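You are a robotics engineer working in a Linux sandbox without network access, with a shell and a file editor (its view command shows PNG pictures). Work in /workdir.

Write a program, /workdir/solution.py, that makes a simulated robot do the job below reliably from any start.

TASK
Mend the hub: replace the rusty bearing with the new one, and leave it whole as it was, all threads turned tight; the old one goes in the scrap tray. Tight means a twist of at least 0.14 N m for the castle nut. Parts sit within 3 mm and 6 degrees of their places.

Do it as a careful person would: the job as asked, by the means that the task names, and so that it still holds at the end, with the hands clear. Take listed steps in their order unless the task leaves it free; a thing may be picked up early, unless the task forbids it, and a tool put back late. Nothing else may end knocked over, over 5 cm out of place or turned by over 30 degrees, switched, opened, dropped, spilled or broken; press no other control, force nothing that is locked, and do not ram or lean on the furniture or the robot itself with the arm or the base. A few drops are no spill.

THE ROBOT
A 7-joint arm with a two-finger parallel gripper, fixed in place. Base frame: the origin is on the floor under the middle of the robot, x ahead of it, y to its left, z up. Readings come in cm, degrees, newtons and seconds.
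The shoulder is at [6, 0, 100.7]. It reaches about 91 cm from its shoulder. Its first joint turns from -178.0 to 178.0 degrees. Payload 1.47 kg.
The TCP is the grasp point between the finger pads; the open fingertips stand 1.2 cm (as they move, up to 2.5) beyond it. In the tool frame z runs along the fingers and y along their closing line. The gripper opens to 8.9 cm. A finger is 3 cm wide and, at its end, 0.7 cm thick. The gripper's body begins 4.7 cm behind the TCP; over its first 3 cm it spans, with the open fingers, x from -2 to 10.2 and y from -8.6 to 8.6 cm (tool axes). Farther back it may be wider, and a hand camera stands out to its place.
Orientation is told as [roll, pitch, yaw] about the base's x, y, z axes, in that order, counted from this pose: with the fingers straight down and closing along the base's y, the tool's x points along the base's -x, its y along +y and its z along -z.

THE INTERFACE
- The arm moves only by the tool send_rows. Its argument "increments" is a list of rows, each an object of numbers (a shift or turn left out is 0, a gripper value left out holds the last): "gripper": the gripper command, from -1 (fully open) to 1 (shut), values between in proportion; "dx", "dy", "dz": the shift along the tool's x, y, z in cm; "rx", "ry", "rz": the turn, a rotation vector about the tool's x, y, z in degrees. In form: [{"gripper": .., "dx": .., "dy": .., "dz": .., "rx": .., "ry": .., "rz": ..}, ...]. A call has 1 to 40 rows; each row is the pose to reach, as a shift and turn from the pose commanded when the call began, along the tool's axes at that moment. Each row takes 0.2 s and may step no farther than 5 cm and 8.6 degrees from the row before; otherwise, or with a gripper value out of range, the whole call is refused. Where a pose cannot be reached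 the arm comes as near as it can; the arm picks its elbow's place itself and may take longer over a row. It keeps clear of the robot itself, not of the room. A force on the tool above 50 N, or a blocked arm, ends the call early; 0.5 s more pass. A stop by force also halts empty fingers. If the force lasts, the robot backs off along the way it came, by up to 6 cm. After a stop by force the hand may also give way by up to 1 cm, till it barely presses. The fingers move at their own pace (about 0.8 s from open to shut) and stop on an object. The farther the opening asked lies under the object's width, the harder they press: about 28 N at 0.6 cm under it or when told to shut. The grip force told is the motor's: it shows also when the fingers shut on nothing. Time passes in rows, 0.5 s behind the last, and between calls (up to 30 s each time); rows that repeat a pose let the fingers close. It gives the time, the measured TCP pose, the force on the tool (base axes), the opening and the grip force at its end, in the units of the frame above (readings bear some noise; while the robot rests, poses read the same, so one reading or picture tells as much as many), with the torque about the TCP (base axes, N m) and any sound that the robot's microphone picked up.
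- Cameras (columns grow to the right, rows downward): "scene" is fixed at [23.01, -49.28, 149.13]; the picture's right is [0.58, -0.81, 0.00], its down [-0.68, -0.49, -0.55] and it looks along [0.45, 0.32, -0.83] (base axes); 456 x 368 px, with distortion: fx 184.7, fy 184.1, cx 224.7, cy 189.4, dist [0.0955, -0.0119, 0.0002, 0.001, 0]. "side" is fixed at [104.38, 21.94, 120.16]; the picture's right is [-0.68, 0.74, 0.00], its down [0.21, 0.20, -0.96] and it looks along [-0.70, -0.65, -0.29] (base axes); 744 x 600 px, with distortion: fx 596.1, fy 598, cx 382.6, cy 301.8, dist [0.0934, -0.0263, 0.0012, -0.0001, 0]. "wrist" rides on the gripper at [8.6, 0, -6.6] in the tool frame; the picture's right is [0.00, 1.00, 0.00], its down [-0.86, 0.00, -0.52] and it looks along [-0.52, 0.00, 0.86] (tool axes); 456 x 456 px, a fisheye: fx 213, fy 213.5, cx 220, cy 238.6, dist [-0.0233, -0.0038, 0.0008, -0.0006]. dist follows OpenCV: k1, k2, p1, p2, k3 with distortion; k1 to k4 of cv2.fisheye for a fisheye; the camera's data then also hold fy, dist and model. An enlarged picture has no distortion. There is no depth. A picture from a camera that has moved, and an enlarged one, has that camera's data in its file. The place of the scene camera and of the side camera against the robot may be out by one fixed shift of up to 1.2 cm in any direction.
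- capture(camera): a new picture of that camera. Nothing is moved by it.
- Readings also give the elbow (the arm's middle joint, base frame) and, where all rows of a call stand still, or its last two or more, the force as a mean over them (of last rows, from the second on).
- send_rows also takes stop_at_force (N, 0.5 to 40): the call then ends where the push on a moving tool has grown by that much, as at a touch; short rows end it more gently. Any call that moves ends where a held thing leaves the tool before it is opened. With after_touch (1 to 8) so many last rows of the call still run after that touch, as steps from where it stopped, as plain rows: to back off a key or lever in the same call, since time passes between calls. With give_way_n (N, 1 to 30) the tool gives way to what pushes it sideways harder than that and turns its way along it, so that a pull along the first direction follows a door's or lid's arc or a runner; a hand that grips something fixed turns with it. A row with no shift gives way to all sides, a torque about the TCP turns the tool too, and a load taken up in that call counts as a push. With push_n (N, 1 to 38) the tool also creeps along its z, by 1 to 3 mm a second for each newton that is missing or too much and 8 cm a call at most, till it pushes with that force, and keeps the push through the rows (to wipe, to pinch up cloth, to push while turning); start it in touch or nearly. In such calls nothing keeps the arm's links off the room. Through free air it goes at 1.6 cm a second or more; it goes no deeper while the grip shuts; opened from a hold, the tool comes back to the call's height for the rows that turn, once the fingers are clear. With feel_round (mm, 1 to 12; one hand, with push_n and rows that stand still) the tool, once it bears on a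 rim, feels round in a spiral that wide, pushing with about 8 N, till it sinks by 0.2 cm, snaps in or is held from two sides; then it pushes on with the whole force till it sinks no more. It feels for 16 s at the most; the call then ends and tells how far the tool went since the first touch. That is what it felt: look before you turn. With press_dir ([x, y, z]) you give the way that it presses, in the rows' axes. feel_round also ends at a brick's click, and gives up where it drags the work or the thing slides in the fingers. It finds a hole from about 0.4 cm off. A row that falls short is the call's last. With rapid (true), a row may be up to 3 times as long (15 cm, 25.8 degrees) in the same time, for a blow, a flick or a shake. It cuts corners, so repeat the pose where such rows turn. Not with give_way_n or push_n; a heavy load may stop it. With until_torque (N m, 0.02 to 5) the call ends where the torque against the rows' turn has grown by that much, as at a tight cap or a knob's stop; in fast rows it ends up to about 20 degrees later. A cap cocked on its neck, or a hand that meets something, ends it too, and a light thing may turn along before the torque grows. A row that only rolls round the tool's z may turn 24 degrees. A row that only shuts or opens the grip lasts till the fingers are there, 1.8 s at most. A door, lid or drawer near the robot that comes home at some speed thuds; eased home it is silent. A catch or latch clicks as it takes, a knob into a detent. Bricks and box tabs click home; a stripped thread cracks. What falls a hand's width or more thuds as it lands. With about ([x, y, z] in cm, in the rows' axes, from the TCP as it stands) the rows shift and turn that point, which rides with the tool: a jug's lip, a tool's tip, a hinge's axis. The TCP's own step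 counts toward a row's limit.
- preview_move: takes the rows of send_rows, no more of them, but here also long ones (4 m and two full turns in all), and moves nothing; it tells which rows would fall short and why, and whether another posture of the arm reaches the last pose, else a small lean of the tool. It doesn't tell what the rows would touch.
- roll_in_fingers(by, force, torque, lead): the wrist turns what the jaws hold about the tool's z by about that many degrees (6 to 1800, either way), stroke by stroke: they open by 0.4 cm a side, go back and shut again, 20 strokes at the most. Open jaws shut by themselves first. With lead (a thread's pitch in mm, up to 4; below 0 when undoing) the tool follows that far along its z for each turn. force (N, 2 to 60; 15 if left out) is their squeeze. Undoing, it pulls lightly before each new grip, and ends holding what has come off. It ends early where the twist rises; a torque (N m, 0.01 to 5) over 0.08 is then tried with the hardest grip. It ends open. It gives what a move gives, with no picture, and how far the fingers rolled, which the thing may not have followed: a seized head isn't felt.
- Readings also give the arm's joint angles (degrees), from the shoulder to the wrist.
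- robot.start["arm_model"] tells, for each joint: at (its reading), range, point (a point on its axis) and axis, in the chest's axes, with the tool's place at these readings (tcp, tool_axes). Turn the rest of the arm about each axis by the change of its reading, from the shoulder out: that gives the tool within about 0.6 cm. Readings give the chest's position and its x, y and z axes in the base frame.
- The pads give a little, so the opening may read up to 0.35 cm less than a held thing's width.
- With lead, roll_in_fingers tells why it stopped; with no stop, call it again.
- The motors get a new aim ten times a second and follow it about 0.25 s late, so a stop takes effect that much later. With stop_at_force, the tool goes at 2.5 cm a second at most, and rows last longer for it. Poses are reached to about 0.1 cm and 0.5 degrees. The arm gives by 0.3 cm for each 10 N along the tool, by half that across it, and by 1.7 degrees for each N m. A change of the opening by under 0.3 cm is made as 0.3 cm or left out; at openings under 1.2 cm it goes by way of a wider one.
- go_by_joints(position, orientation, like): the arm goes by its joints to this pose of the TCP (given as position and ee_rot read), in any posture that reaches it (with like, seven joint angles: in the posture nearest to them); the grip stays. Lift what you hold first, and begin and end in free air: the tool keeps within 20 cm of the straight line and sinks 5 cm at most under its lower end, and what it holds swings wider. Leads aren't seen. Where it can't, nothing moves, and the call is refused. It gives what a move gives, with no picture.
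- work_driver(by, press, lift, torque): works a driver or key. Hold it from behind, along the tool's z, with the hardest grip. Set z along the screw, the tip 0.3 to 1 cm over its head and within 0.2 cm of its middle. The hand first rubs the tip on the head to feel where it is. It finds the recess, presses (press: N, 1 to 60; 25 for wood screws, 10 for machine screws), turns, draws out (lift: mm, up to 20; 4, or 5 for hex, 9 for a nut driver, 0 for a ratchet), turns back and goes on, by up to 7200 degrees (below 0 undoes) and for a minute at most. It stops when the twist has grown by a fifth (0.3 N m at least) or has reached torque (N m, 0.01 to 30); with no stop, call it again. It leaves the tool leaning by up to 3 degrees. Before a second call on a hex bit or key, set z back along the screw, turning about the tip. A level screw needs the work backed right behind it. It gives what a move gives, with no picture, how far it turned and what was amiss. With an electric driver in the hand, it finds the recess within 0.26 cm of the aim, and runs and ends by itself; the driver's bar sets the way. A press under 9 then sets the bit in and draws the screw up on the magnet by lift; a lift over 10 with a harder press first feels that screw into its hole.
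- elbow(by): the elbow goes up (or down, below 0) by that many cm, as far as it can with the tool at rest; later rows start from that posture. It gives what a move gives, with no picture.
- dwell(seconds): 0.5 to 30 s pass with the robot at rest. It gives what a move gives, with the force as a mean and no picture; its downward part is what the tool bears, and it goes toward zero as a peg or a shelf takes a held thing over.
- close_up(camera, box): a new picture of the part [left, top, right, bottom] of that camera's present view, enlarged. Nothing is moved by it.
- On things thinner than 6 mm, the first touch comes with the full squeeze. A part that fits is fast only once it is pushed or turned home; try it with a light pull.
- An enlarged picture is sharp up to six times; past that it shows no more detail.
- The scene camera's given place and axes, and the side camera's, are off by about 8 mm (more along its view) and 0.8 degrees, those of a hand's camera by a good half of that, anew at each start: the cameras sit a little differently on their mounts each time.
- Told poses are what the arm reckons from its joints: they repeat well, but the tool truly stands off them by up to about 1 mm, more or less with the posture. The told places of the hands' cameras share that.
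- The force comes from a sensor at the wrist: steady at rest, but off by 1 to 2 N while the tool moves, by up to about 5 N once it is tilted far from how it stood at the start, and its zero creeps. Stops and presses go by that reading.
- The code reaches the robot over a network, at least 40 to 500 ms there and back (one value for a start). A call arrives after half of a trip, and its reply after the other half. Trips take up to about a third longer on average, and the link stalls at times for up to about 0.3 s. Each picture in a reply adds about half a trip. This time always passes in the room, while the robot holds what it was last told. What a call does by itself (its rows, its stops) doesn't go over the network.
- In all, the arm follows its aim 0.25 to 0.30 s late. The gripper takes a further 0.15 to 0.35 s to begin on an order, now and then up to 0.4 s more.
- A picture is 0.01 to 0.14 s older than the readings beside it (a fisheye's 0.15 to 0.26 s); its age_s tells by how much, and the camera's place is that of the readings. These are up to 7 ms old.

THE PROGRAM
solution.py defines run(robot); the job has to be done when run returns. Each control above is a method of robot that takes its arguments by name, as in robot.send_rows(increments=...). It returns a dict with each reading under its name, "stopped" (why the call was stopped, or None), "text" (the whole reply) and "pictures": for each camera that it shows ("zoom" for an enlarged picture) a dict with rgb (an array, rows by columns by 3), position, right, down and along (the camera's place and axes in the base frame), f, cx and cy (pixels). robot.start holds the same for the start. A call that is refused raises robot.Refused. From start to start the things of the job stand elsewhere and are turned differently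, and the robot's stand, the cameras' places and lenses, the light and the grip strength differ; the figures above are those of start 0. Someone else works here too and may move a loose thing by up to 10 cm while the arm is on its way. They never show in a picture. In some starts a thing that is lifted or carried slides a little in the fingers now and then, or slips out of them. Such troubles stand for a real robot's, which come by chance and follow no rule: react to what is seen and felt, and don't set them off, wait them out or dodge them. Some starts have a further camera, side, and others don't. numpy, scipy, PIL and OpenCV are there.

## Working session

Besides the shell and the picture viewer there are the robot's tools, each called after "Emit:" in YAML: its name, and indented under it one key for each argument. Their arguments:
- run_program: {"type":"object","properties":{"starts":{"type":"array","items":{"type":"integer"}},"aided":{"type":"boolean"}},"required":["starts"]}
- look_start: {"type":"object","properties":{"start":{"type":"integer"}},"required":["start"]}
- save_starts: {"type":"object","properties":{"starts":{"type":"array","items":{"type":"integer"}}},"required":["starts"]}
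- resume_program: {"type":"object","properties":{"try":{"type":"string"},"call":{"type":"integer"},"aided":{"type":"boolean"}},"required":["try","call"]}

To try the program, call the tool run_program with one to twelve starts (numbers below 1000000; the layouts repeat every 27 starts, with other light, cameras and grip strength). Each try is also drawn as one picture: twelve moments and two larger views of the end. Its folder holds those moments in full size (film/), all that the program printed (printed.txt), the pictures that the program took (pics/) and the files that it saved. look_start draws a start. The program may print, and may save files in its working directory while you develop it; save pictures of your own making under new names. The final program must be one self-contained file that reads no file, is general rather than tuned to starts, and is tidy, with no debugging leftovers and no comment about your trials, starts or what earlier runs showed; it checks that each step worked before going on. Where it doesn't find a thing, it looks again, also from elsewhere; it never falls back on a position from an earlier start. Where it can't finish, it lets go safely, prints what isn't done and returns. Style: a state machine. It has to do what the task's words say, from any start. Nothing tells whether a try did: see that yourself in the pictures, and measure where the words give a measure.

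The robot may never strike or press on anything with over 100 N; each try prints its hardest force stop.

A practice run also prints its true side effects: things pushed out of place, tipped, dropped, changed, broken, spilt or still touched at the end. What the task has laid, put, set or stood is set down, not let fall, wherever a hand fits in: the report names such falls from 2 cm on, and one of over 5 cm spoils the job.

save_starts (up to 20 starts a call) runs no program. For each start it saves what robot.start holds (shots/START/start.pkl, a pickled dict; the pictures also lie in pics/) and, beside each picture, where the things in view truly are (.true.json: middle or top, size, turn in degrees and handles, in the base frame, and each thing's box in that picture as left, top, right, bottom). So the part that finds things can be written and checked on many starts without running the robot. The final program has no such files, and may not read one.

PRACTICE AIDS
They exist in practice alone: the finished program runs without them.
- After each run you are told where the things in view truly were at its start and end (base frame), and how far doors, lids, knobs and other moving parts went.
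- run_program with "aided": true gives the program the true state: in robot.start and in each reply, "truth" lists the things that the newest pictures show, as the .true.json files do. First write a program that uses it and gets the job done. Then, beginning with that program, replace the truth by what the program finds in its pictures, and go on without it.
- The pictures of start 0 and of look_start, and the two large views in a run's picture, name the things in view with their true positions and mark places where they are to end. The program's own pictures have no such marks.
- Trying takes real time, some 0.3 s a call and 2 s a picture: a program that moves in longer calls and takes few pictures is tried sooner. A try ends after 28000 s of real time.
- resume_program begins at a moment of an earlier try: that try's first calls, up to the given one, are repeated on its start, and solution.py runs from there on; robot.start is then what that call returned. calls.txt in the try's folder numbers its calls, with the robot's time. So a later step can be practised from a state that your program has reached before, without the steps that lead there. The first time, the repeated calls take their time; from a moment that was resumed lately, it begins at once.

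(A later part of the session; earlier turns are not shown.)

Emit:
run_program:
  starts: [0,1,3,5,21,14,24]
  aided: true

```text
start 0: the program ran to its end; ended at 2328 s after 1232 calls; force stops 0; side effects: none; picture: runs/035_start0/film.png
truly, at the start (base frame, cm): new bearing middle [46.5, -39.4, 74.8], turned -29.0 degrees; flanged hub body middle [62.2, -41.0, 80.6], turned -135.0 degrees; dust cap middle [62.2, -41.0, 85.5], turned -135.0 degrees; scrap top [49.9, -55.8, 74.4], turned -151.0 degrees; copper head gasket middle [63.7, -8.4, 74.1], turned -125.0 degrees
truly, at the end (base frame, cm): 
DROP hub from h 12.9 r 8.7 went [ 0.99 -3.64  6.99] tilt 67 t 421.1
Trouble with lifting the hub off: the fingers were stopped above the hub
Trouble with lifting the hub off: the hub was not found
Trouble with lifting the hub off: the fingers were stopped above the hub
Trouble with putting the outer bearing and the washers back: the part slipped out of the fingers
Trouble with putting the outer bearing and the washers back: the fingers did not close on the toothed washer
Trouble with putting the outer bearing and the washers back: the arm was stopped: stopped in row 3: the held thing left the tool; the commanded pose is now the measured one
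Trouble with putting the outer bearing and the washers back: the arm was stopped: stopped in row 3: the held thing left the tool; the commanded pose is now the measured one
Trouble with putting the outer bearing and the washers back: the arm was stopped: stopped in row 3: the held thing left the tool; the commanded pose is now the measured one
Trouble with putting the outer bearing and the washers back: the arm was stopped: stopped in row 2: the held thing left the tool; the commanded pose is now the measured one
Trouble with putting the outer bearing and the washers back: the arm was stopped: stopped in row 3: the held thing left the tool; the commanded pose is now the measured one
Trouble with putting the outer bearing and the washers back: the arm was stopped: stopped in row 3: the held thing left the tool; the commanded pose is now the measured one
Trouble with putting the outer bearing and the washers back: the arm was stopped: stopped in row 3: the held thing left the tool; the commanded pose is now the measured one
Trouble with putting the outer bearing and the washers back: the arm was stopped: stopped in row 2: the held thing left the tool; the commanded pose is now the measured one
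Trouble with putting the outer bearing and the washers back: the part slipped out of the fingers
Trouble with putting the outer bearing and the washers back: the arm was stopped: stopped in row 3: the held thing left the tool; the commanded pose is now the measured one
Not done: putting the outer bearing and the washers back; putting the castle nut back; tightening the castle nut; pressing the dust cap on

start 1: the program ran to its end; ended at 976 s after 461 calls; force stops 0; side effects: none; picture: runs/035_start1/film.png
truly, at the start (base frame, cm): new bearing middle [47.9, 24.8, 74.8], turned -8.0 degrees; flanged hub body middle [63.0, 25.0, 80.6], turned -90.0 degrees; dust cap middle [63.0, 25.0, 85.5], turned -90.0 degrees; scrap top [59.1, 4.2, 74.4], turned -163.0 degrees; copper head gasket middle [41.0, 49.0, 74.1], turned -80.0 degrees
truly, at the end (base frame, cm): new bearing middle [47.9, 24.8, 74.8], turned -8.0 degrees; flanged hub body middle [55.5, 12.6, 77.3], turned 43.0 degrees; outer bearing middle [67.4, 11.8, 74.8], turned -92.0 degrees; castle nut middle [60.1, 39.0, 74.8], turned 90.0 degrees; dust cap middle [51.1, 17.1, 76.2], turned -108.0 degrees; rusty bearing middle [63.0, 25.0, 78.2], turned -90.0 degrees; scrap top [59.1, 4.1, 74.4], turned -164.0 degrees; finned cylinder middle [37.0, 15.0, 77.3], turned 0.0 degrees; copper head gasket middle [41.0, 49.0, 74.1], turned -80.0 degrees; scrap tray middle [59.1, 4.1, 75.5], turned -164.0 degrees
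DROP hub from h 12.9 r 7.6 went [-9.84 -5.18  3.28] tilt 179 t 416.7
Trouble with lifting the hub off: the hub does not stay where it is seen
Trouble with lifting the hub off: the hub does not stay where it is seen
Trouble with lifting the hub off: the fingers did not close on the hub
Trouble with lifting the hub off: the fingers did not close on the hub
Trouble with lifting the hub off: the fingers did not close on the hub
Trouble with lifting the hub off: the fingers did not close on the hub
Trouble with lifting the hub off: the hub does not stay where it is seen
Trouble with lifting the hub off: the hub does not stay where it is seen
Trouble with lifting the hub off: the fingers did not close on the hub
Trouble with lifting the hub off: the fingers did not close on the hub
Trouble with lifting the hub off: the fingers did not close on the hub
Not done: lifting the hub off; laying the rusty bearing in the scrap tray; seating the new bearing; putting the hub back; putting the outer bearing and the washers back; putting the castle nut back; tightening the castle nut; pressing the dust cap on

start 3: the program ran to its end; ended at 822 s after 400 calls; force stops 0; side effects: th washer on the floor; picture: runs/035_start3/film.png
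truly, at the start (base frame, cm): new bearing middle [45.3, -53.9, 74.8], turned 53.0 degrees; flanged hub body middle [58.7, -44.5, 80.6], turned -135.0 degrees; dust cap middle [58.7, -44.5, 85.5], turned -135.0 degrees; scrap top [33.1, -60.2, 74.4], turned -139.0 degrees; finned cylinder middle [33.2, -33.3, 77.3], turned -45.0 degrees
truly, at the end (base frame, cm): new bearing middle [45.3, -53.9, 74.8], turned 53.0 degrees; flanged hub body middle [48.9, -25.3, 77.9], turned 177.0 degrees; outer bearing middle [40.1, -25.1, 74.8], turned -27.0 degrees; toothed lock washer middle [40.7, -20.6, 74.1], turned 62.0 degrees; castle nut middle [42.9, -43.9, 74.8], turned -135.0 degrees; dust cap middle [37.1, -18.1, 76.2], turned -135.0 degrees; rusty bearing middle [58.7, -44.6, 78.2], turned -134.0 degrees; scrap top [33.1, -60.2, 74.4], turned -139.0 degrees; finned cylinder middle [33.2, -33.3, 77.3], turned -45.0 degrees; copper head gasket middle [60.1, -12.0, 74.1], turned -125.0 degrees
DROP hub from h 14.5 r 3.8 went [-7.82 15.83  3.81] tilt 132 t 419.3
Trouble with lifting the hub off: the fingers did not close on the hub
Trouble with lifting the hub off: the fingers did not close on the hub
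Trouble with lifting the hub off: the fingers did not close on the hub
Trouble with lifting the hub off: the fingers did not close on the hub
Trouble with lifting the hub off: the fingers did not close on the hub
Trouble with lifting the hub off: the fingers did not close on the hub
Trouble with lifting the hub off: the fingers did not close on the hub
Trouble with lifting the hub off: the fingers did not close on the hub
Trouble with lifting the hub off: the fingers did not close on the hub
Trouble with lifting the hub off: the fingers did not close on the hub
Trouble with lifting the hub off: the fingers did not close on the hub
Not done: lifting the hub off; laying the rusty bearing in the scrap tray; seating the new bearing; putting the hub back; putting the outer bearing and the washers back; putting the castle nut back; tightening the castle nut; pressing the dust cap on

start 5: the program ran to its end; ended at 857 s after 393 calls; force stops 0; side effects: none; picture: runs/035_start5/film.png
truly, at the start (base frame, cm): new bearing middle [55.9, -35.7, 74.8], turned -148.0 degrees; flanged hub body middle [65.8, -30.4, 80.6], turned -135.0 degrees; dust cap middle [65.8, -30.4, 85.5], turned -135.0 degrees; scrap top [44.4, -42.9, 74.4], turned -145.0 degrees; scrap tray middle [44.4, -42.9, 75.5], turned -145.0 degrees; finned cylinder middle [40.3, -19.1, 77.3], turned -45.0 degrees
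truly, at the end (base frame, cm): new bearing middle [55.9, -35.7, 74.8], turned -148.0 degrees; flanged hub body middle [58.1, -12.7, 77.9], turned -170.0 degrees; outer bearing middle [52.9, -3.6, 74.8], turned -143.0 degrees; spindle washer middle [54.1, -14.2, 74.1], turned -97.0 degrees; toothed lock washer middle [57.8, 1.8, 74.1], turned -119.0 degrees; castle nut middle [46.5, -53.6, 74.8], turned 45.0 degrees; dust cap middle [43.3, -4.6, 76.2], turned -135.0 degrees; rusty bearing middle [65.7, -30.4, 78.2], turned -135.0 degrees; scrap top [44.4, -42.9, 74.4], turned -145.0 degrees; finned cylinder middle [40.3, -19.1, 77.3], turned -45.0 degrees; copper head gasket middle [67.2, 2.2, 74.1], turned -125.0 degrees
DROP hub from h 14.4 r 4.9 went [-5.78 13.33  3.89] tilt 132 t 417.3
Trouble with lifting the hub off: the fingers did not close on the hub
Trouble with lifting the hub off: the fingers did not close on the hub
Trouble with lifting the hub off: the fingers did not close on the hub
Trouble with lifting the hub off: the fingers did not close on the hub
Trouble with lifting the hub off: the fingers did not close on the hub
Trouble with lifting the hub off: the fingers did not close on the hub
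Trouble with lifting the hub off: the fingers did not close on the hub
Trouble with lifting the hub off: the fingers did not close on the hub
Trouble with lifting the hub off: the fingers did not close on the hub
Trouble with lifting the hub off: the fingers did not close on the hub
Trouble with lifting the hub off: the fingers did not close on the hub
Not done: lifting the hub off; laying the rusty bearing in the scrap tray; seating the new bearing; putting the hub back; putting the outer bearing and the washers back; putting the castle nut back; tightening the castle nut; pressing the dust cap on

start 21: the program ran to its end; ended at 2378 s after 1356 calls; force stops 0; side effects: none; picture: runs/035_start21/film.png
truly, at the start (base frame, cm): new bearing middle [49.0, 3.4, 74.8], turned -53.0 degrees; flanged hub body middle [63.0, 15.0, 80.6], turned -90.0 degrees; dust cap middle [63.0, 15.0, 85.5], turned -90.0 degrees; scrap top [60.7, -10.2, 74.4], turned -4.0 degrees; scrap tray middle [60.7, -10.2, 75.5], turned -4.0 degrees
truly, at the end (base frame, cm): new bearing middle [63.0, 15.0, 78.2], turned -158.0 degrees; flanged hub body middle [63.0, 14.9, 80.6], turned -91.0 degrees; outer bearing middle [63.0, 15.0, 84.0], turned -92.0 degrees; spindle washer middle [25.5, 28.3, 75.9], turned -180.0 degrees; toothed lock washer middle [31.9, 46.4, 74.1], turned -123.0 degrees; castle nut middle [63.1, 1.0, 74.8], turned 90.0 degrees; dust cap middle [47.0, 21.5, 76.2], turned -90.0 degrees; rusty bearing middle [60.8, -10.1, 75.2], turned -32.0 degrees; scrap top [60.7, -10.2, 74.4], turned -4.0 degrees; finned cylinder middle [37.0, 5.0, 77.3], turned 0.0 degrees; copper head gasket middle [41.0, 39.0, 74.1], turned -80.0 degrees
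DROP hub from h 11.5 r 10.2 went [-2.33 -0.85  3.13] tilt 0 t 403.9
Trouble with laying the rusty bearing in the scrap tray: a pose is out of reach
Trouble with putting the outer bearing and the washers back: the spindle washer was not found
Trouble with putting the outer bearing and the washers back: the spindle washer was not found
Trouble with putting the outer bearing and the washers back: the spindle washer was not found
Trouble with putting the outer bearing and the washers back: the spindle washer was not found
Trouble with putting the outer bearing and the washers back: the spindle washer was not found
Trouble with putting the outer bearing and the washers back: the spindle washer was not found
Trouble with putting the outer bearing and the washers back: the spindle washer was not found
Trouble with putting the outer bearing and the washers back: the spindle washer was not found
Trouble with putting the outer bearing and the washers back: the spindle washer was not found
Trouble with putting the outer bearing and the washers back: the spindle washer was not found
Trouble with putting the outer bearing and the washers back: the spindle washer was not found
Trouble with putting the outer bearing and the washers back: the spindle washer was not found
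Not done: putting the outer bearing and the washers back; putting the castle nut back; tightening the castle nut; pressing the dust cap on

start 14: the program ran to its end; ended at 904 s after 370 calls; force stops 0; side effects: none; picture: runs/035_start14/film.png
truly, at the start (base frame, cm): new bearing middle [56.6, -21.2, 74.8], turned 90.0 degrees; flanged hub body middle [69.3, -26.9, 80.6], turned -135.0 degrees; dust cap middle [69.3, -26.9, 85.5], turned -135.0 degrees; scrap top [47.7, -42.9, 74.4], turned -140.0 degrees; finned cylinder middle [43.8, -15.6, 77.3], turned -45.0 degrees; scrap tray middle [47.7, -42.9, 75.5], turned -140.0 degrees
truly, at the end (base frame, cm): new bearing middle [56.6, -21.2, 74.8], turned 90.0 degrees; flanged hub body middle [58.0, -38.4, 77.9], turned 34.0 degrees; outer bearing middle [58.8, -43.0, 74.8], turned -127.0 degrees; spindle washer middle [62.0, -35.3, 74.1], turned 113.0 degrees; toothed lock washer middle [59.7, -70.0, 75.5], turned 99.0 degrees; castle nut middle [48.9, -28.5, 74.8], turned 45.0 degrees; dust cap middle [62.9, -7.0, 76.2], turned -135.0 degrees; rusty bearing middle [69.2, -26.9, 78.2], turned -134.0 degrees; scrap top [47.2, -43.1, 74.4], turned -140.0 degrees; finned cylinder middle [43.8, -15.6, 77.3], turned -45.0 degrees; copper head gasket middle [70.7, 5.7, 74.1], turned -125.0 degrees
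DROP hub from h 14.5 r 6.2 went [-7.01 -6.66  4.  ] tilt 155 t 450.8
Trouble with lifting the hub off: the fingers were stopped above the hub
Trouble with lifting the hub off: the fingers were stopped above the hub
Trouble with lifting the hub off: the fingers were stopped above the hub
Trouble with lifting the hub off: the fingers were stopped above the hub
Trouble with lifting the hub off: the fingers were stopped above the hub
Trouble with lifting the hub off: the fingers were stopped above the hub
Trouble with lifting the hub off: the fingers were stopped above the hub
Trouble with lifting the hub off: the fingers were stopped above the hub
Trouble with lifting the hub off: the fingers were stopped above the hub
Trouble with lifting the hub off: the fingers were stopped above the hub
Trouble with lifting the hub off: the fingers were stopped above the hub
Not done: lifting the hub off; laying the rusty bearing in the scrap tray; seating the new bearing; putting the hub back; putting the outer bearing and the washers back; putting the castle nut back; tightening the castle nut; pressing the dust cap on

start 24: the program ran to its end; ended at 1936 s after 1008 calls; force stops 0; side effects: none; picture: runs/035_start24/film.png
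truly, at the start (base frame, cm): new bearing middle [51.1, -48.3, 74.8], turned -43.0 degrees; flanged hub body middle [58.7, -37.5, 80.6], turned -135.0 degrees; dust cap middle [58.7, -37.5, 85.5], turned -135.0 degrees; scrap top [35.2, -53.3, 74.4], turned -156.0 degrees; finned cylinder middle [33.2, -26.2, 77.3], turned -45.0 degrees
truly, at the end (base frame, cm): new bearing middle [58.7, -37.5, 78.2], turned -58.0 degrees; flanged hub body middle [58.7, -37.5, 80.6], turned 135.0 degrees; outer bearing middle [58.6, -37.5, 84.0], turned -147.0 degrees; spindle washer middle [58.6, -37.4, 85.0], turned 134.0 degrees; toothed lock washer middle [46.5, -6.3, 74.1], turned 7.0 degrees; castle nut middle [37.3, -41.3, 74.8], turned 45.0 degrees; dust cap middle [68.2, -25.1, 76.2], turned -135.0 degrees; rusty bearing middle [35.3, -53.1, 75.2], turned -166.0 degrees; scrap top [35.2, -53.3, 74.4], turned -156.0 degrees; finned cylinder middle [33.2, -26.2, 77.3], turned -45.0 degrees; copper head gasket middle [60.2, -4.9, 74.1], turned -125.0 degrees
DROP hub from h 14.5 r 5.8 went [-12.61  26.03   3.36] tilt 2 t 421.5
Trouble with putting the outer bearing and the washers back: the fingers did not close on the toothed washer
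Trouble with putting the outer bearing and the washers back: the fingers did not close on the toothed washer
Trouble with putting the outer bearing and the washers back: the fingers did not close on the toothed washer
Trouble with putting the outer bearing and the washers back: the fingers did not close on the toothed washer
Trouble with putting the outer bearing and the washers back: the fingers did not close on the toothed washer
Trouble with putting the outer bearing and the washers back: the fingers did not close on the toothed washer
Trouble with putting the outer bearing and the washers back: the fingers did not close on the toothed washer
Trouble with putting the outer bearing and the washers back: the fingers did not close on the toothed washer
Trouble with putting the outer bearing and the washers back: the fingers did not close on the toothed washer
Trouble with putting the outer bearing and the washers back: the fingers did not close on the toothed washer
Trouble with putting the outer bearing and the washers back: the fingers did not close on the toothed washer
Trouble with putting the outer bearing and the washers back: the fingers did not close on the toothed washer
Not done: putting the outer bearing and the washers back; putting the castle nut back; tightening the castle nut; pressing the dust cap on
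```

```bash
cd /workdir; ls; wc -l src/*; cat build.py; ls dev | head -100
```

```text
build.py
dev
pics
runs
shots
solution.py
src
start0
   72 src/a_geometry.py
  155 src/b_shapes.py
  253 src/c_vision.py
  173 src/d_bench.py
  183 src/e_arm.py
  340 src/f_site.py
  356 src/g_hands.py
  188 src/h_job.py
 1720 total
import sys, glob
s = ''.join(open(f).read() for f in sorted(glob.glob('/workdir/src/*.py')))
if len(sys.argv) > 1:
    t = open('/workdir/dev/tail.py').read()
    if len(sys.argv) > 2: t = t.replace('#HOOKS', open(sys.argv[2]).read())
    s += t
compile(s, 'solution.py', 'exec')
open('/workdir/solution.py', 'w').write(s)
print(len(s.splitlines()), 'lines')
E.pkl
cam.py
collect.py
core.py
ed.py
h_back.py
h_drops.py
h_hub.py
h_p.py
hack17.py
hack19.py
hack20.py
lg.sh
lib0.py
lib1.py
mont.py
mounts.py
off.py
pr.sh
scores.py
sheet.py
show.py
t1.py
t10.py
t11.py
t12.py
t13.py
t2.py
t3.py
t4.py
t5.py
t6.py
t7.py
t8.py
t9.py
tail.py
```

```bash
cd /workdir; cat src/a_geometry.py src/b_shapes.py src/c_vision.py
```

```text
"""Replace the hub's rusty inner bearing.

The robot finds the hub, calibrates its wrist camera on it and maps the bench. It takes off the dust
cap and the castle nut, lifts off the hub with the outer bearing and the washers riding in it, lays
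the rusty bearing in the scrap tray, seats the new one and builds everything up again. Each state
looks before it acts and checks what it did; a part that was dropped or moved is searched for.

Lengths are in cm, angles in degrees, forces in N.
"""
import collections
import contextlib
import dataclasses
import functools
import itertools
import math

import cv2
import numpy as np
from scipy.spatial.transform import Rotation

# ---------------------------------------------------------------- geometry

UP = np.array([0.0, 0.0, 1.0])
FLAT = np.array([1.0, 1.0, 0.0])
TOOL_ZERO = np.diag([-1.0, 1.0, -1.0])


def unit(v):
    return v / (np.linalg.norm(v, axis=-1, keepdims=True) + 1e-12)


def turn(rotation_vector):
    """Rotation matrix of a rotation vector in degrees."""
    return Rotation.from_rotvec(rotation_vector, degrees=True).as_matrix()


def toward(heading):
    return np.array([math.cos(math.radians(heading)), math.sin(math.radians(heading)), 0.0])


def heading_of(v):
    return math.degrees(math.atan2(v[1], v[0]))


def wrap(angle, period=360.0):
    return (angle + period / 2) % period - period / 2


def apart(a, b):
    """Distance seen from above."""
    return float(np.linalg.norm((np.asarray(a) - b)[:2]))


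def at_height(point, z):
    return np.array([point[0], point[1], z], float)


def attitude(heading, tilt=0.0):
    """Tool axes: fingers down, camera toward the heading, fingertips swung that way by the tilt."""
    s, c = math.sin(math.radians(tilt)), math.cos(math.radians(tilt))
    x, z = c * toward(heading) + s * UP, s * toward(heading) - c * UP
    return np.column_stack([x, np.cross(z, x), z])


def axes_of(ee_rot):
    return Rotation.from_euler('xyz', ee_rot, degrees=True).as_matrix() @ TOOL_ZERO


def ee_rot_of(axes):
    return Rotation.from_matrix(axes @ TOOL_ZERO).as_euler('xyz', degrees=True).tolist()


# ------------------------------------------------------------------ shapes

def fingertip(width):
    """How far the fingertips stand beyond the TCP."""
    return float(np.interp(width, [0, 2, 4, 5, 6, 7, 8.9], [2.45, 2.5, 2.4, 2.27, 2.08, 1.84, 1.2]))


def hand_boxes(width, margin=0.0):
    """The hand as boxes in the tool's axes; the wrist and the camera come last."""
    half, tip = width / 2, fingertip(width)
    boxes = []
    for x, y, z in ((1.5, (half, half + 0.75), (tip - 1.2, tip)),
                    (1.6, (half, half + 1.5), (tip - 4.0, tip - 1.2)),
                    (1.5, (half - 0.3, half + 2.4), (-3.2, tip - 4.0)),
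                    (1.2, (min(half, 2.0), half + 3.6), (-4.6, -3.2)),
                    (0.8, (5.0, min(half + 4.9, 8.6)), (-8.0, -4.2))):
        boxes += [([-x, y[0], z[0]], [x, y[1], z[1]]), ([-x, -y[1], z[0]], [x, -y[0], z[1]])]
    boxes += [([-2.7, -5.4, -8.0], [2.7, 5.4, -4.55]), ([-3.6, -5.4, -15.0], [3.6, 5.4, -8.0]),
              ([-5.7, -2.5, -12.6], [-3.0, 2.5, -7.2]), ([-4.5, -4.5, -24.0], [4.5, 4.5, -15.0]),
              ([7.0, -1.6, -10.5], [11.0, 1.6, -4.7])]
    return [(np.array(low) - margin, np.array(high) + margin) for low, high in boxes]


@functools.lru_cache(maxsize=None)
def hand_points(width):
    """Points that fill the hand."""
    boxes = [np.meshgrid(*(np.linspace(a, b, int((b - a) / 0.6) + 2) for a, b in zip(low, high)))
             for low, high in hand_boxes(width)]
    return np.vstack([np.stack(box, axis=-1).reshape(-1, 3) for box in boxes])


class Shape:
    """A turned part: its outline as (radius, height) corners, and which of them show as rings.

    Walls are the pairs of corners whose sides show. Studs are (ring radius, radius, foot, top).
    """

    def __init__(self, outline, rings, walls=(), studs=None):
        self.outline = np.array(outline, float)
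        self.radius, self.height = self.outline.max(0)
        self.bore = self.outline[:, 0].min()
        self.walls = [self.outline[list(pair)] for pair in walls]
        self.studs = studs
        self.solid = np.zeros((int(self.height * 50) + 3, int(self.radius * 50) + 3), np.uint8)
        cv2.fillPoly(self.solid, [np.round(self.outline * 50).astype(np.int32)], 1)
        self.solid = cv2.erode(self.solid, np.ones((3, 3), np.uint8))
        circles = [(np.array([0, 0, h]), r) for r, h in self.outline[list(rings)]]
        if studs:
            circles += [(studs[0] * toward(a) + studs[3] * UP, studs[1] * 0.8) for a in (45, 135, 225, 315)]
        self.points, self.directions = map(np.vstack, zip(*(self.ring(*c) for c in circles)))
        self.discs = circles
        self.hull = np.vstack([self.ring(h * UP, r)[0] for r, h in self.outline])

    @staticmethod
    def ring(middle, radius):
        spokes = np.array([toward(a) for a in np.linspace(0, 360, int(16 + 18 * radius), endpoint=False)])
        return middle + radius * spokes, np.cross(UP, spokes)

    @staticmethod
    def line(a, b):
        steps = np.linspace(0.1, 0.9, max(2, int(np.linalg.norm(b - a) / 0.2)))[:, None]
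        return a + steps * (b - a), np.tile(unit(b - a), (len(steps), 1))

    def contains(self, points):
        r = (np.hypot(points[..., 0], points[..., 1]) * 50 + 0.5).astype(int)
        h = np.floor(points[..., 2] * 50 + 0.5).astype(int)
        rows, columns = self.solid.shape
        inside = (h > 0) & (self.solid[np.clip(h, 0, rows - 1), np.minimum(r, columns - 1)] > 0)
        if self.studs:
            ring, radius, foot, top = self.studs
            off = np.abs(points[..., :2]) - ring * math.sqrt(0.5)
            inside |= ((np.hypot(off[..., 0], off[..., 1]) < radius) & (points[..., 2] > foot)
                       & (points[..., 2] < top - 0.03))
        return inside

    def hides(self, points, eye):
        """Which points the shape covers, seen from the eye (all in the shape's frame)."""
        rays = unit(eye - points)
        nearest = np.einsum('ij,ij->i', self.height / 2 * UP - points, rays)[:, None]
        span = math.hypot(self.radius, self.height / 2)
        steps = np.linspace(0, 1, 70) ** 1.5 * np.minimum(2 * span, np.maximum(nearest + span, 0))
        steps += np.maximum(nearest - span, 0.06)
        return self.contains(points[:, None] + steps[..., None] * rays[:, None]).any(1)

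    def edges(self, eye):
        parts = [(self.points, self.directions)]
        for (r0, h0), (r1, h1) in self.walls:
            lean = (r0 + (r1 - r0) / (h1 - h0) * (eye[2] - h0)) / (math.hypot(*eye[:2]) + 1e-9)
            for side in (-1, 1) if abs(lean) < 0.9 else ():
                spoke = toward(heading_of(eye) + side * math.degrees(math.acos(lean)))
                parts.append(self.line(r0 * spoke + h0 * UP, r1 * spoke + h1 * UP))
        points, directions = map(np.vstack, zip(*parts))
        seen = ~self.hides(points, eye)
        return points[seen], directions[seen]


class Stamped(Shape):
    """A flat part with a round hole: slabs of (corners, foot, top) that stand on one another."""

    def __init__(self, slabs, bore):
        self.radius = max(np.linalg.norm(corners, axis=1).max() for corners, _, _ in slabs)
        self.height, self.bore, self.walls = slabs[-1][2], bore, ()
        self.tops = np.zeros((201, 201), np.float32)
        parts = [self.ring(h * UP, bore) for h in (0, slabs[0][2])]
        for corners, foot, top in slabs:
            cv2.fillPoly(self.tops, [np.round(corners[:, :2] * 50 + 100).astype(np.int32)], top)
            for a, b in zip(corners, np.roll(corners, 1, axis=0)):
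                parts.append(self.line(a + top * UP, b + top * UP))
                if top - foot > 0.4:
                    parts.append(self.line(a + foot * UP, a + top * UP))
                if top - foot > 0.8:
                    parts.append(self.line(a + foot * UP, b + foot * UP))
        cv2.circle(self.tops, (100, 100), round(bore * 50), 0, -1)
        self.tops = cv2.erode(self.tops, np.ones((3, 3), np.uint8))
        self.points, self.directions = map(np.vstack, zip(*parts))
        self.discs = [(self.height * UP, self.radius)]
        self.hull = self.points

    def contains(self, points):
        x, y = (np.clip(points[..., i] * 50 + 100.5, 0, 200).astype(int) for i in (0, 1))
        return (points[..., 2] > 0.02) & (points[..., 2] < self.tops[y, x] - 0.02)


def castle_nut():
    slabs = [(np.array([1.385 * toward(a) for a in range(30, 390, 60)]), 0, 1.07)]
    tooth = np.array([[0.88, -0.265, 0], [1.12, -0.265, 0], [1.12, 0.265, 0], [0.88, 0.265, 0]])
    return Stamped(slabs + [(tooth @ turn(a * UP), 1.07, 1.58) for a in range(0, 360, 60)], 0.87)


def toothed_washer():
    tooth = ((1.31, -13), (1.57, -2), (1.57, 2), (1.31, 13))
    return Stamped([(np.array([r * toward(a + b) for a in range(0, 360, 30) for r, b in tooth]), 0, 0.2)], 0.84)


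CAP = Shape([(2.55, 0), (2.78, 0), (2.78, 0.15), (2.68, 0.2), (2.49, 4.1), (1.5, 4.3), (0, 4.4), (0, 4.25),
             (2.4, 3.95)], rings=(0, 1, 2, 4), walls=[(3, 4)])
NUT = castle_nut()
LOCK_WASHER = toothed_washer()
WASHER = Shape([(0.85, 0), (1.92, 0), (1.92, 0.3), (0.85, 0.3)], rings=(1, 2, 3))
OUTER_BEARING = Shape([(1.0, 0), (1.7, 0), (1.97, 1.5), (1.97, 1.7), (1.0, 1.7)], rings=(0, 1, 3, 4), walls=[(1, 2)])
BEARING = Shape([(1.29, 0), (2.27, 0), (2.27, 0.15), (2.09, 1.51), (1.88, 1.51), (1.88, 1.6), (1.29, 1.6)],
                rings=(0, 1, 3, 5, 6), walls=[(2, 3)])
HUB = Shape([(2.3, 0), (3.2, 0), (3.2, 1.45), (6.17, 1.45), (6.17, 2.2), (2.74, 2.2), (2.74, 5.9), (2.5, 5.9),
             (2.5, 6.5), (2.08, 6.5)], rings=(0, 1, 3, 4, 6, 9), walls=[(1, 2), (5, 6)], studs=(4.99, 0.52, 2.2, 4.5))
BOSS_RADIUS, BOSS_HEIGHT = HUB.outline[2]   # under the flange
FLANGE_TOP = HUB.outline[4, 1]
RIDERS = Shape([(0.85, 5.8), (1.97, 5.8), (1.97, 8.0), (0.85, 8.0)], rings=(2,))  # what rides in the hub
SPINDLE = Shape([(0, 0), (1.7, 0), (1.7, 3.4), (1.24, 3.4), (1.24, 5.2), (0.98, 7.5), (0.98, 10.1), (0.8, 10.25),
                 (0.8, 12.8), (0.66, 12.95), (0, 12.95)], rings=(8, 9), walls=[(7, 8)])
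THREAD_PITCH = 1.5  # mm
PLATE_REACH, PLATE_HEIGHT = 9.0, 0.8
BLOCK_REACH, BLOCK_HEIGHT = 2.9, 2.6
TRAY_SIZE, TRAY_RIM, TRAY_FLOOR = np.array([13.0, 11.0]), 3.0, 0.4


# ------------------------------------------------------------------ vision

FISHEYE_REACH = 1.02  # radians off the axis within which the wrist camera is used
EDGE_CONTRAST = 14.0  # Lab difference at which an edge counts half


class View:
    """A picture with its camera model and, for the wrist camera, the hand's pose and opening."""

    def __init__(self, picture, hand=None, mount_error=np.zeros(6)):
        self.rgb = np.asarray(picture['rgb'], np.uint8)
        self.told_eye = np.array(picture['position'], float)
        self.told_axes = unit(np.array([picture[k] for k in ('right', 'down', 'along')], float))
        self.focal = np.array([picture['f'], picture.get('fy', picture['f'])])
        self.middle = np.array([picture['cx'], picture['cy']])
        self.fisheye = picture.get('model') == 'fisheye'
        self.dist = list(picture.get('dist', [0.0] * 4))
        self.hand = hand
        self.edge_maps = {}
        self.remount(mount_error)

    def remount(self, error):
        """Correct the told camera pose by a shift and a turn in the tool's axes."""
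        tool = self.hand[1] if self.hand else np.eye(3)
        self.eye = self.told_eye + tool @ error[:3]
        self.axes = self.told_axes @ turn(tool @ error[3:]).T

    def project(self, points):
        d = (points - self.eye) @ self.axes.T
        r = np.hypot(d[..., 0], d[..., 1]) + 1e-9
        k = self.dist
        if self.fisheye:
            t = np.minimum(np.arctan2(r, d[..., 2]), 1.5)
            q = t * t
            image_r = t * (1 + q * (k[0] + q * (k[1] + q * (k[2] + q * k[3]))))
        else:
            t = np.minimum(r / np.maximum(d[..., 2], 1e-3), 2.5)
            image_r = t * (1 + t * t * (k[0] + t * t * k[1]))
        return self.middle + self.focal * d[..., :2] * (image_r / r)[..., None]

    def shows(self, points):
        """Which points lie in the picture and are not behind the hand."""
        px = self.project(points)
        seen = np.all((px > 2) & (px < np.array(self.rgb.shape[1::-1]) - 3), axis=-1)
        if self.fisheye:
            seen &= unit(points - self.eye) @ self.axes[2] > math.cos(FISHEYE_REACH)
        if self.hand:
            position, axes, width = self.hand
            eye = (self.eye - position) @ axes
            ray = (points - position) @ axes - eye
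            for low, high in hand_boxes(width, margin=0.15)[:-2]:
                a, b = (low - eye) / (ray + 1e-9), (high - eye) / (ray + 1e-9)
                enter, leave = np.minimum(a, b).max(-1), np.maximum(a, b).min(-1)
                seen &= ~((enter < leave) & (enter > 0) & (enter < 1))
        return seen

    def sample(self, image, points):
        """Values of an image of this view at an array (rows, columns, 3) of points."""
        return cv2.remap(image, self.project(points).astype(np.float32), None, cv2.INTER_LINEAR)

    def edge_map(self, blur):
        """Edge strength (0 to 1) times the cosine and sine of twice the edge's direction."""
        if blur not in self.edge_maps:
            smooth = cv2.GaussianBlur(cv2.cvtColor(self.rgb.astype(np.float32) / 255, cv2.COLOR_RGB2Lab), (0, 0), blur)
            gx, gy = (cv2.Sobel(smooth, cv2.CV_32F, *d) * (blur + 1) * 0.3 for d in ((1, 0), (0, 1)))
            xx, xy, yy = (gx * gx).sum(2), (gx * gy).sum(2), (gy * gy).sum(2)
            size = np.sqrt(xx + yy) + 1e-6
            self.edge_maps[blur] = np.dstack([xx - yy, 2 * xy]) / (size * (size + EDGE_CONTRAST))[..., None]
        return self.edge_maps[blur]


class Pose:
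    """Where a part is: the middle of its underside, its axes, and how well pictures bear that out."""

    def __init__(self, origin, axes=np.eye(3), score=0.0):
        self.origin, self.axes, self.score = np.array(origin, float), axes, score

    def point(self, local):
        return self.origin + np.asarray(local, float) @ self.axes.T

    def local(self, points):
        return (points - self.origin) @ self.axes

    def moved(self, twist):
        return Pose(self.origin + twist[:3], turn(twist[3:]) @ self.axes, self.score)

    @property
    def tilt(self):
        return math.degrees(math.acos(np.clip(self.axes[2, 2], -1, 1)))

    @property
    def yaw(self):
        return heading_of(self.axes[:, 0])


def visible_edges(view, shape, pose, others=()):
    """Points and directions of the shape's edges that the view can show."""
    points, directions = shape.edges(pose.local(view.eye))
    points, directions = pose.point(points), directions @ pose.axes.T
    seen = view.shows(points)
    for other, where in others:
        seen &= ~other.hides(where.local(points), where.local(view.eye))
    return points[seen], directions[seen]


def fit(views, shape, pose, freedoms, others=(), rounds=4):
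    """Lay the shape's edges on those in the views.

    Each freedom is a twist (shift, turn) that spans the range to be searched. The search narrows
    from round to round while the pictures are looked at more sharply.
    """
    random = np.random.default_rng(0)
    freedoms = np.array(freedoms, float)
    spread = 1.0
    for left in range(rounds - 1, -1, -1):
        terms = []
        for view in views:
            points, directions = visible_edges(view, shape, pose, others)
            if len(points) < 12:
                continue
            px = view.project(points)
            along = unit(view.project(points + 0.01 * directions) - px)
            normal = np.column_stack([along[:, 1] ** 2 - along[:, 0] ** 2, -2 * along[:, 0] * along[:, 1]])
            shifts = np.array([view.project(pose.moved(0.01 * f).point(pose.local(points))) - px for f in freedoms])
            shifts = (100 * shifts).astype(np.float32)
            reach = spread * np.linalg.norm(shifts, axis=2).mean(1).max()
            blur = int(np.clip(2 ** round(math.log2(max(reach / 10, 1))), 1, 4)) if left else 1
            terms.append((view.edge_map(blur), px.astype(np.float32), shifts, normal.astype(np.float32)))
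        if not terms:
            return Pose(pose.origin, pose.axes)
        best, size = np.zeros(len(freedoms)), spread
        for count in (900, 200, 120, 120):
            steps = best + size * random.uniform(-1, 1, (count, len(freedoms)))
            steps[0] = best
            scores = sum(np.einsum('snk,nk->s', cv2.remap(edges, px + np.tensordot(
                steps.astype(np.float32), shifts, 1), None, cv2.INTER_LINEAR), normal)
                for edges, px, shifts, normal in terms)
            best, size = steps[np.argmax(scores)], size * 0.4
        pose = pose.moved(best @ freedoms)
        pose.score = float(scores.max() / sum(len(term[1]) for term in terms))
        spread *= 0.3
    return pose


def best_of(poses):
    return max(poses, key=lambda pose: pose.score)


def fit_turned(views, shape, pose, freedoms, period, others=()):
    """The same for a shape that may stand turned about its axis, and looks alike after each period."""
    if not period:
        return fit(views, shape, pose, freedoms, others)
    axis = pose.axes[:, 2]
    starts = [pose.moved(np.r_[0, 0, 0, angle * axis]) for angle in np.arange(-period / 2, period / 2, 10)]
    return best_of(fit(views, shape, start, freedoms + spins(5 * axis), others) for start in starts)


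def slides(*shifts):
    return [np.r_[s, 0, 0, 0] for s in shifts]


def spins(*turns):
    return [np.r_[0, 0, 0, t] for t in turns]


def level(reach):
    return slides([reach, 0, 0], [0, reach, 0])


def across(view, point, reach, depth):
    """Freedoms across the line of sight and along it."""
    ray = unit(point - view.eye)
    side = unit(np.cross(ray, view.axes[0]))
    return slides(reach * side, reach * np.cross(ray, side), depth * ray)


def silhouette(view, shape, pose):
    """A row of points behind the shape that it covers in this view."""
    middle = pose.point(shape.height / 2 * UP)
    side, down, back = (f[:3] for f in across(view, middle, 1.3 * shape.radius, shape.radius + shape.height))
    steps = np.linspace(-1, 1, 21)
    points = (middle + back + steps[:, None, None] * side + steps[:, None] * down).reshape(-1, 3)
    return points[shape.hides(pose.local(points), pose.local(view.eye))][None]


def mount_error(views, sightings):
    """The wrist camera's mounting error and the place of one fixed point seen in several views.

    The sightings are reckoned with the camera as told. Also gives the greatest miss in cm.
    """
    rows, misses = [np.eye(6, 9) / 0.5], [np.zeros(6)]
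    for view, seen in zip(views, sightings):
        tool, ray = view.hand[1], seen - view.eye
        weight = (np.eye(3) - 0.75 * np.outer(unit(ray), unit(ray))) / 0.04
        swing = np.cross(tool.T, ray).T * math.pi / 180
        rows.append(weight @ np.hstack([tool, swing, -np.eye(3)]))
        misses.append(-weight @ seen)
    rows, misses = np.vstack(rows), np.concatenate(misses)
    solution = np.linalg.lstsq(rows, misses, rcond=None)[0]
    return solution[:6], solution[6:], 0.04 * float(np.abs(rows @ solution - misses)[6:].max())


def grid(middle, half, cell):
    steps = np.arange(-half, half + cell / 2, cell)
    return np.stack(np.broadcast_arrays(middle[0] + steps[:, None], middle[1] + steps, middle[2]), axis=-1)


def disc(radius, cell):
    steps = np.arange(-int(radius / cell), int(radius / cell) + 1) * cell
    return (np.hypot(steps[:, None], steps) <= radius + 1e-6).astype(np.uint8)


def colour_mask(view, colour, bench_rgb):
    """Pixels of a named colour, judged against the bench's so that the light does not matter."""
    ratio = np.log((cv2.GaussianBlur(view.rgb.astype(np.float32), (0, 0), 1) + 2) / (bench_rgb + 2))
    light = ratio[..., 1].astype(np.float32)
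    red, blue = ratio[..., 0] - light, ratio[..., 2] - light
    masks = {'green': (red < -0.22) & (blue < 0.2) & (light > -2.2),
             'red': (red > 0.7) & (blue > -0.15),
             'rust': (red > 0.35) & (blue < -0.3) & (light < -0.65),
             'blue': (red < -0.2) & (blue > 0.35),
             'black': (light < -0.75) & (np.abs(red) < 0.25) & (blue > -0.15),
             'brass': (blue < -0.28) & (red > -0.1) & (red < 0.45)}
    if colour in masks:
        return masks[colour].astype(np.float32)
    slope = np.hypot(cv2.Sobel(light, cv2.CV_32F, 1, 0), cv2.Sobel(light, cv2.CV_32F, 0, 1)) / 8
    thing = (np.hypot(red, blue) > 0.1) | (light < -0.8) | (light > 0.35) | (slope > 0.06)
    bare = 1 - cv2.morphologyEx(thing.astype(np.uint8), cv2.MORPH_CLOSE, np.ones((5, 5), np.uint8))
    _, labels, stats, _ = cv2.connectedComponentsWithStats(bare, connectivity=4)
    thing = (bare == 0) | (stats[labels, cv2.CC_STAT_AREA] < 500)
    if colour == 'steel':
        thing &= ~masks['green'] & (blue - red > -0.15)
    return thing.astype(np.float32)


def colour_share(views, colour, bench_rgb, points):
    """For each point, the share of the views that show it in this colour."""
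    seen = [view.shows(points) for view in views]
    hits = sum(s * view.sample(colour_mask(view, colour, bench_rgb), points) for s, view in zip(seen, views))
    return np.float32(hits / np.maximum(sum(seen), 1))


def patches(share, points, radius, least):
    """Places where the share is high over a disc of this radius and low around it, with their strength."""
    cell = points[1, 0, 0] - points[0, 0, 0]
    inner, outer = disc(radius, cell), disc(radius + 2.0, cell)
    inside, around = (cv2.filter2D(share, -1, k.astype(np.float32)) for k in (inner, outer))
    strength = inside / inner.sum() - (around - inside) / (outer.sum() - inner.sum())
    strength = cv2.GaussianBlur(strength, (0, 0), 1)
    peaks = np.argwhere((strength == cv2.dilate(strength, outer)) & (strength > least))
    return sorted(((points[i, j], float(strength[i, j])) for i, j in peaks), key=lambda peak: -peak[1])
```

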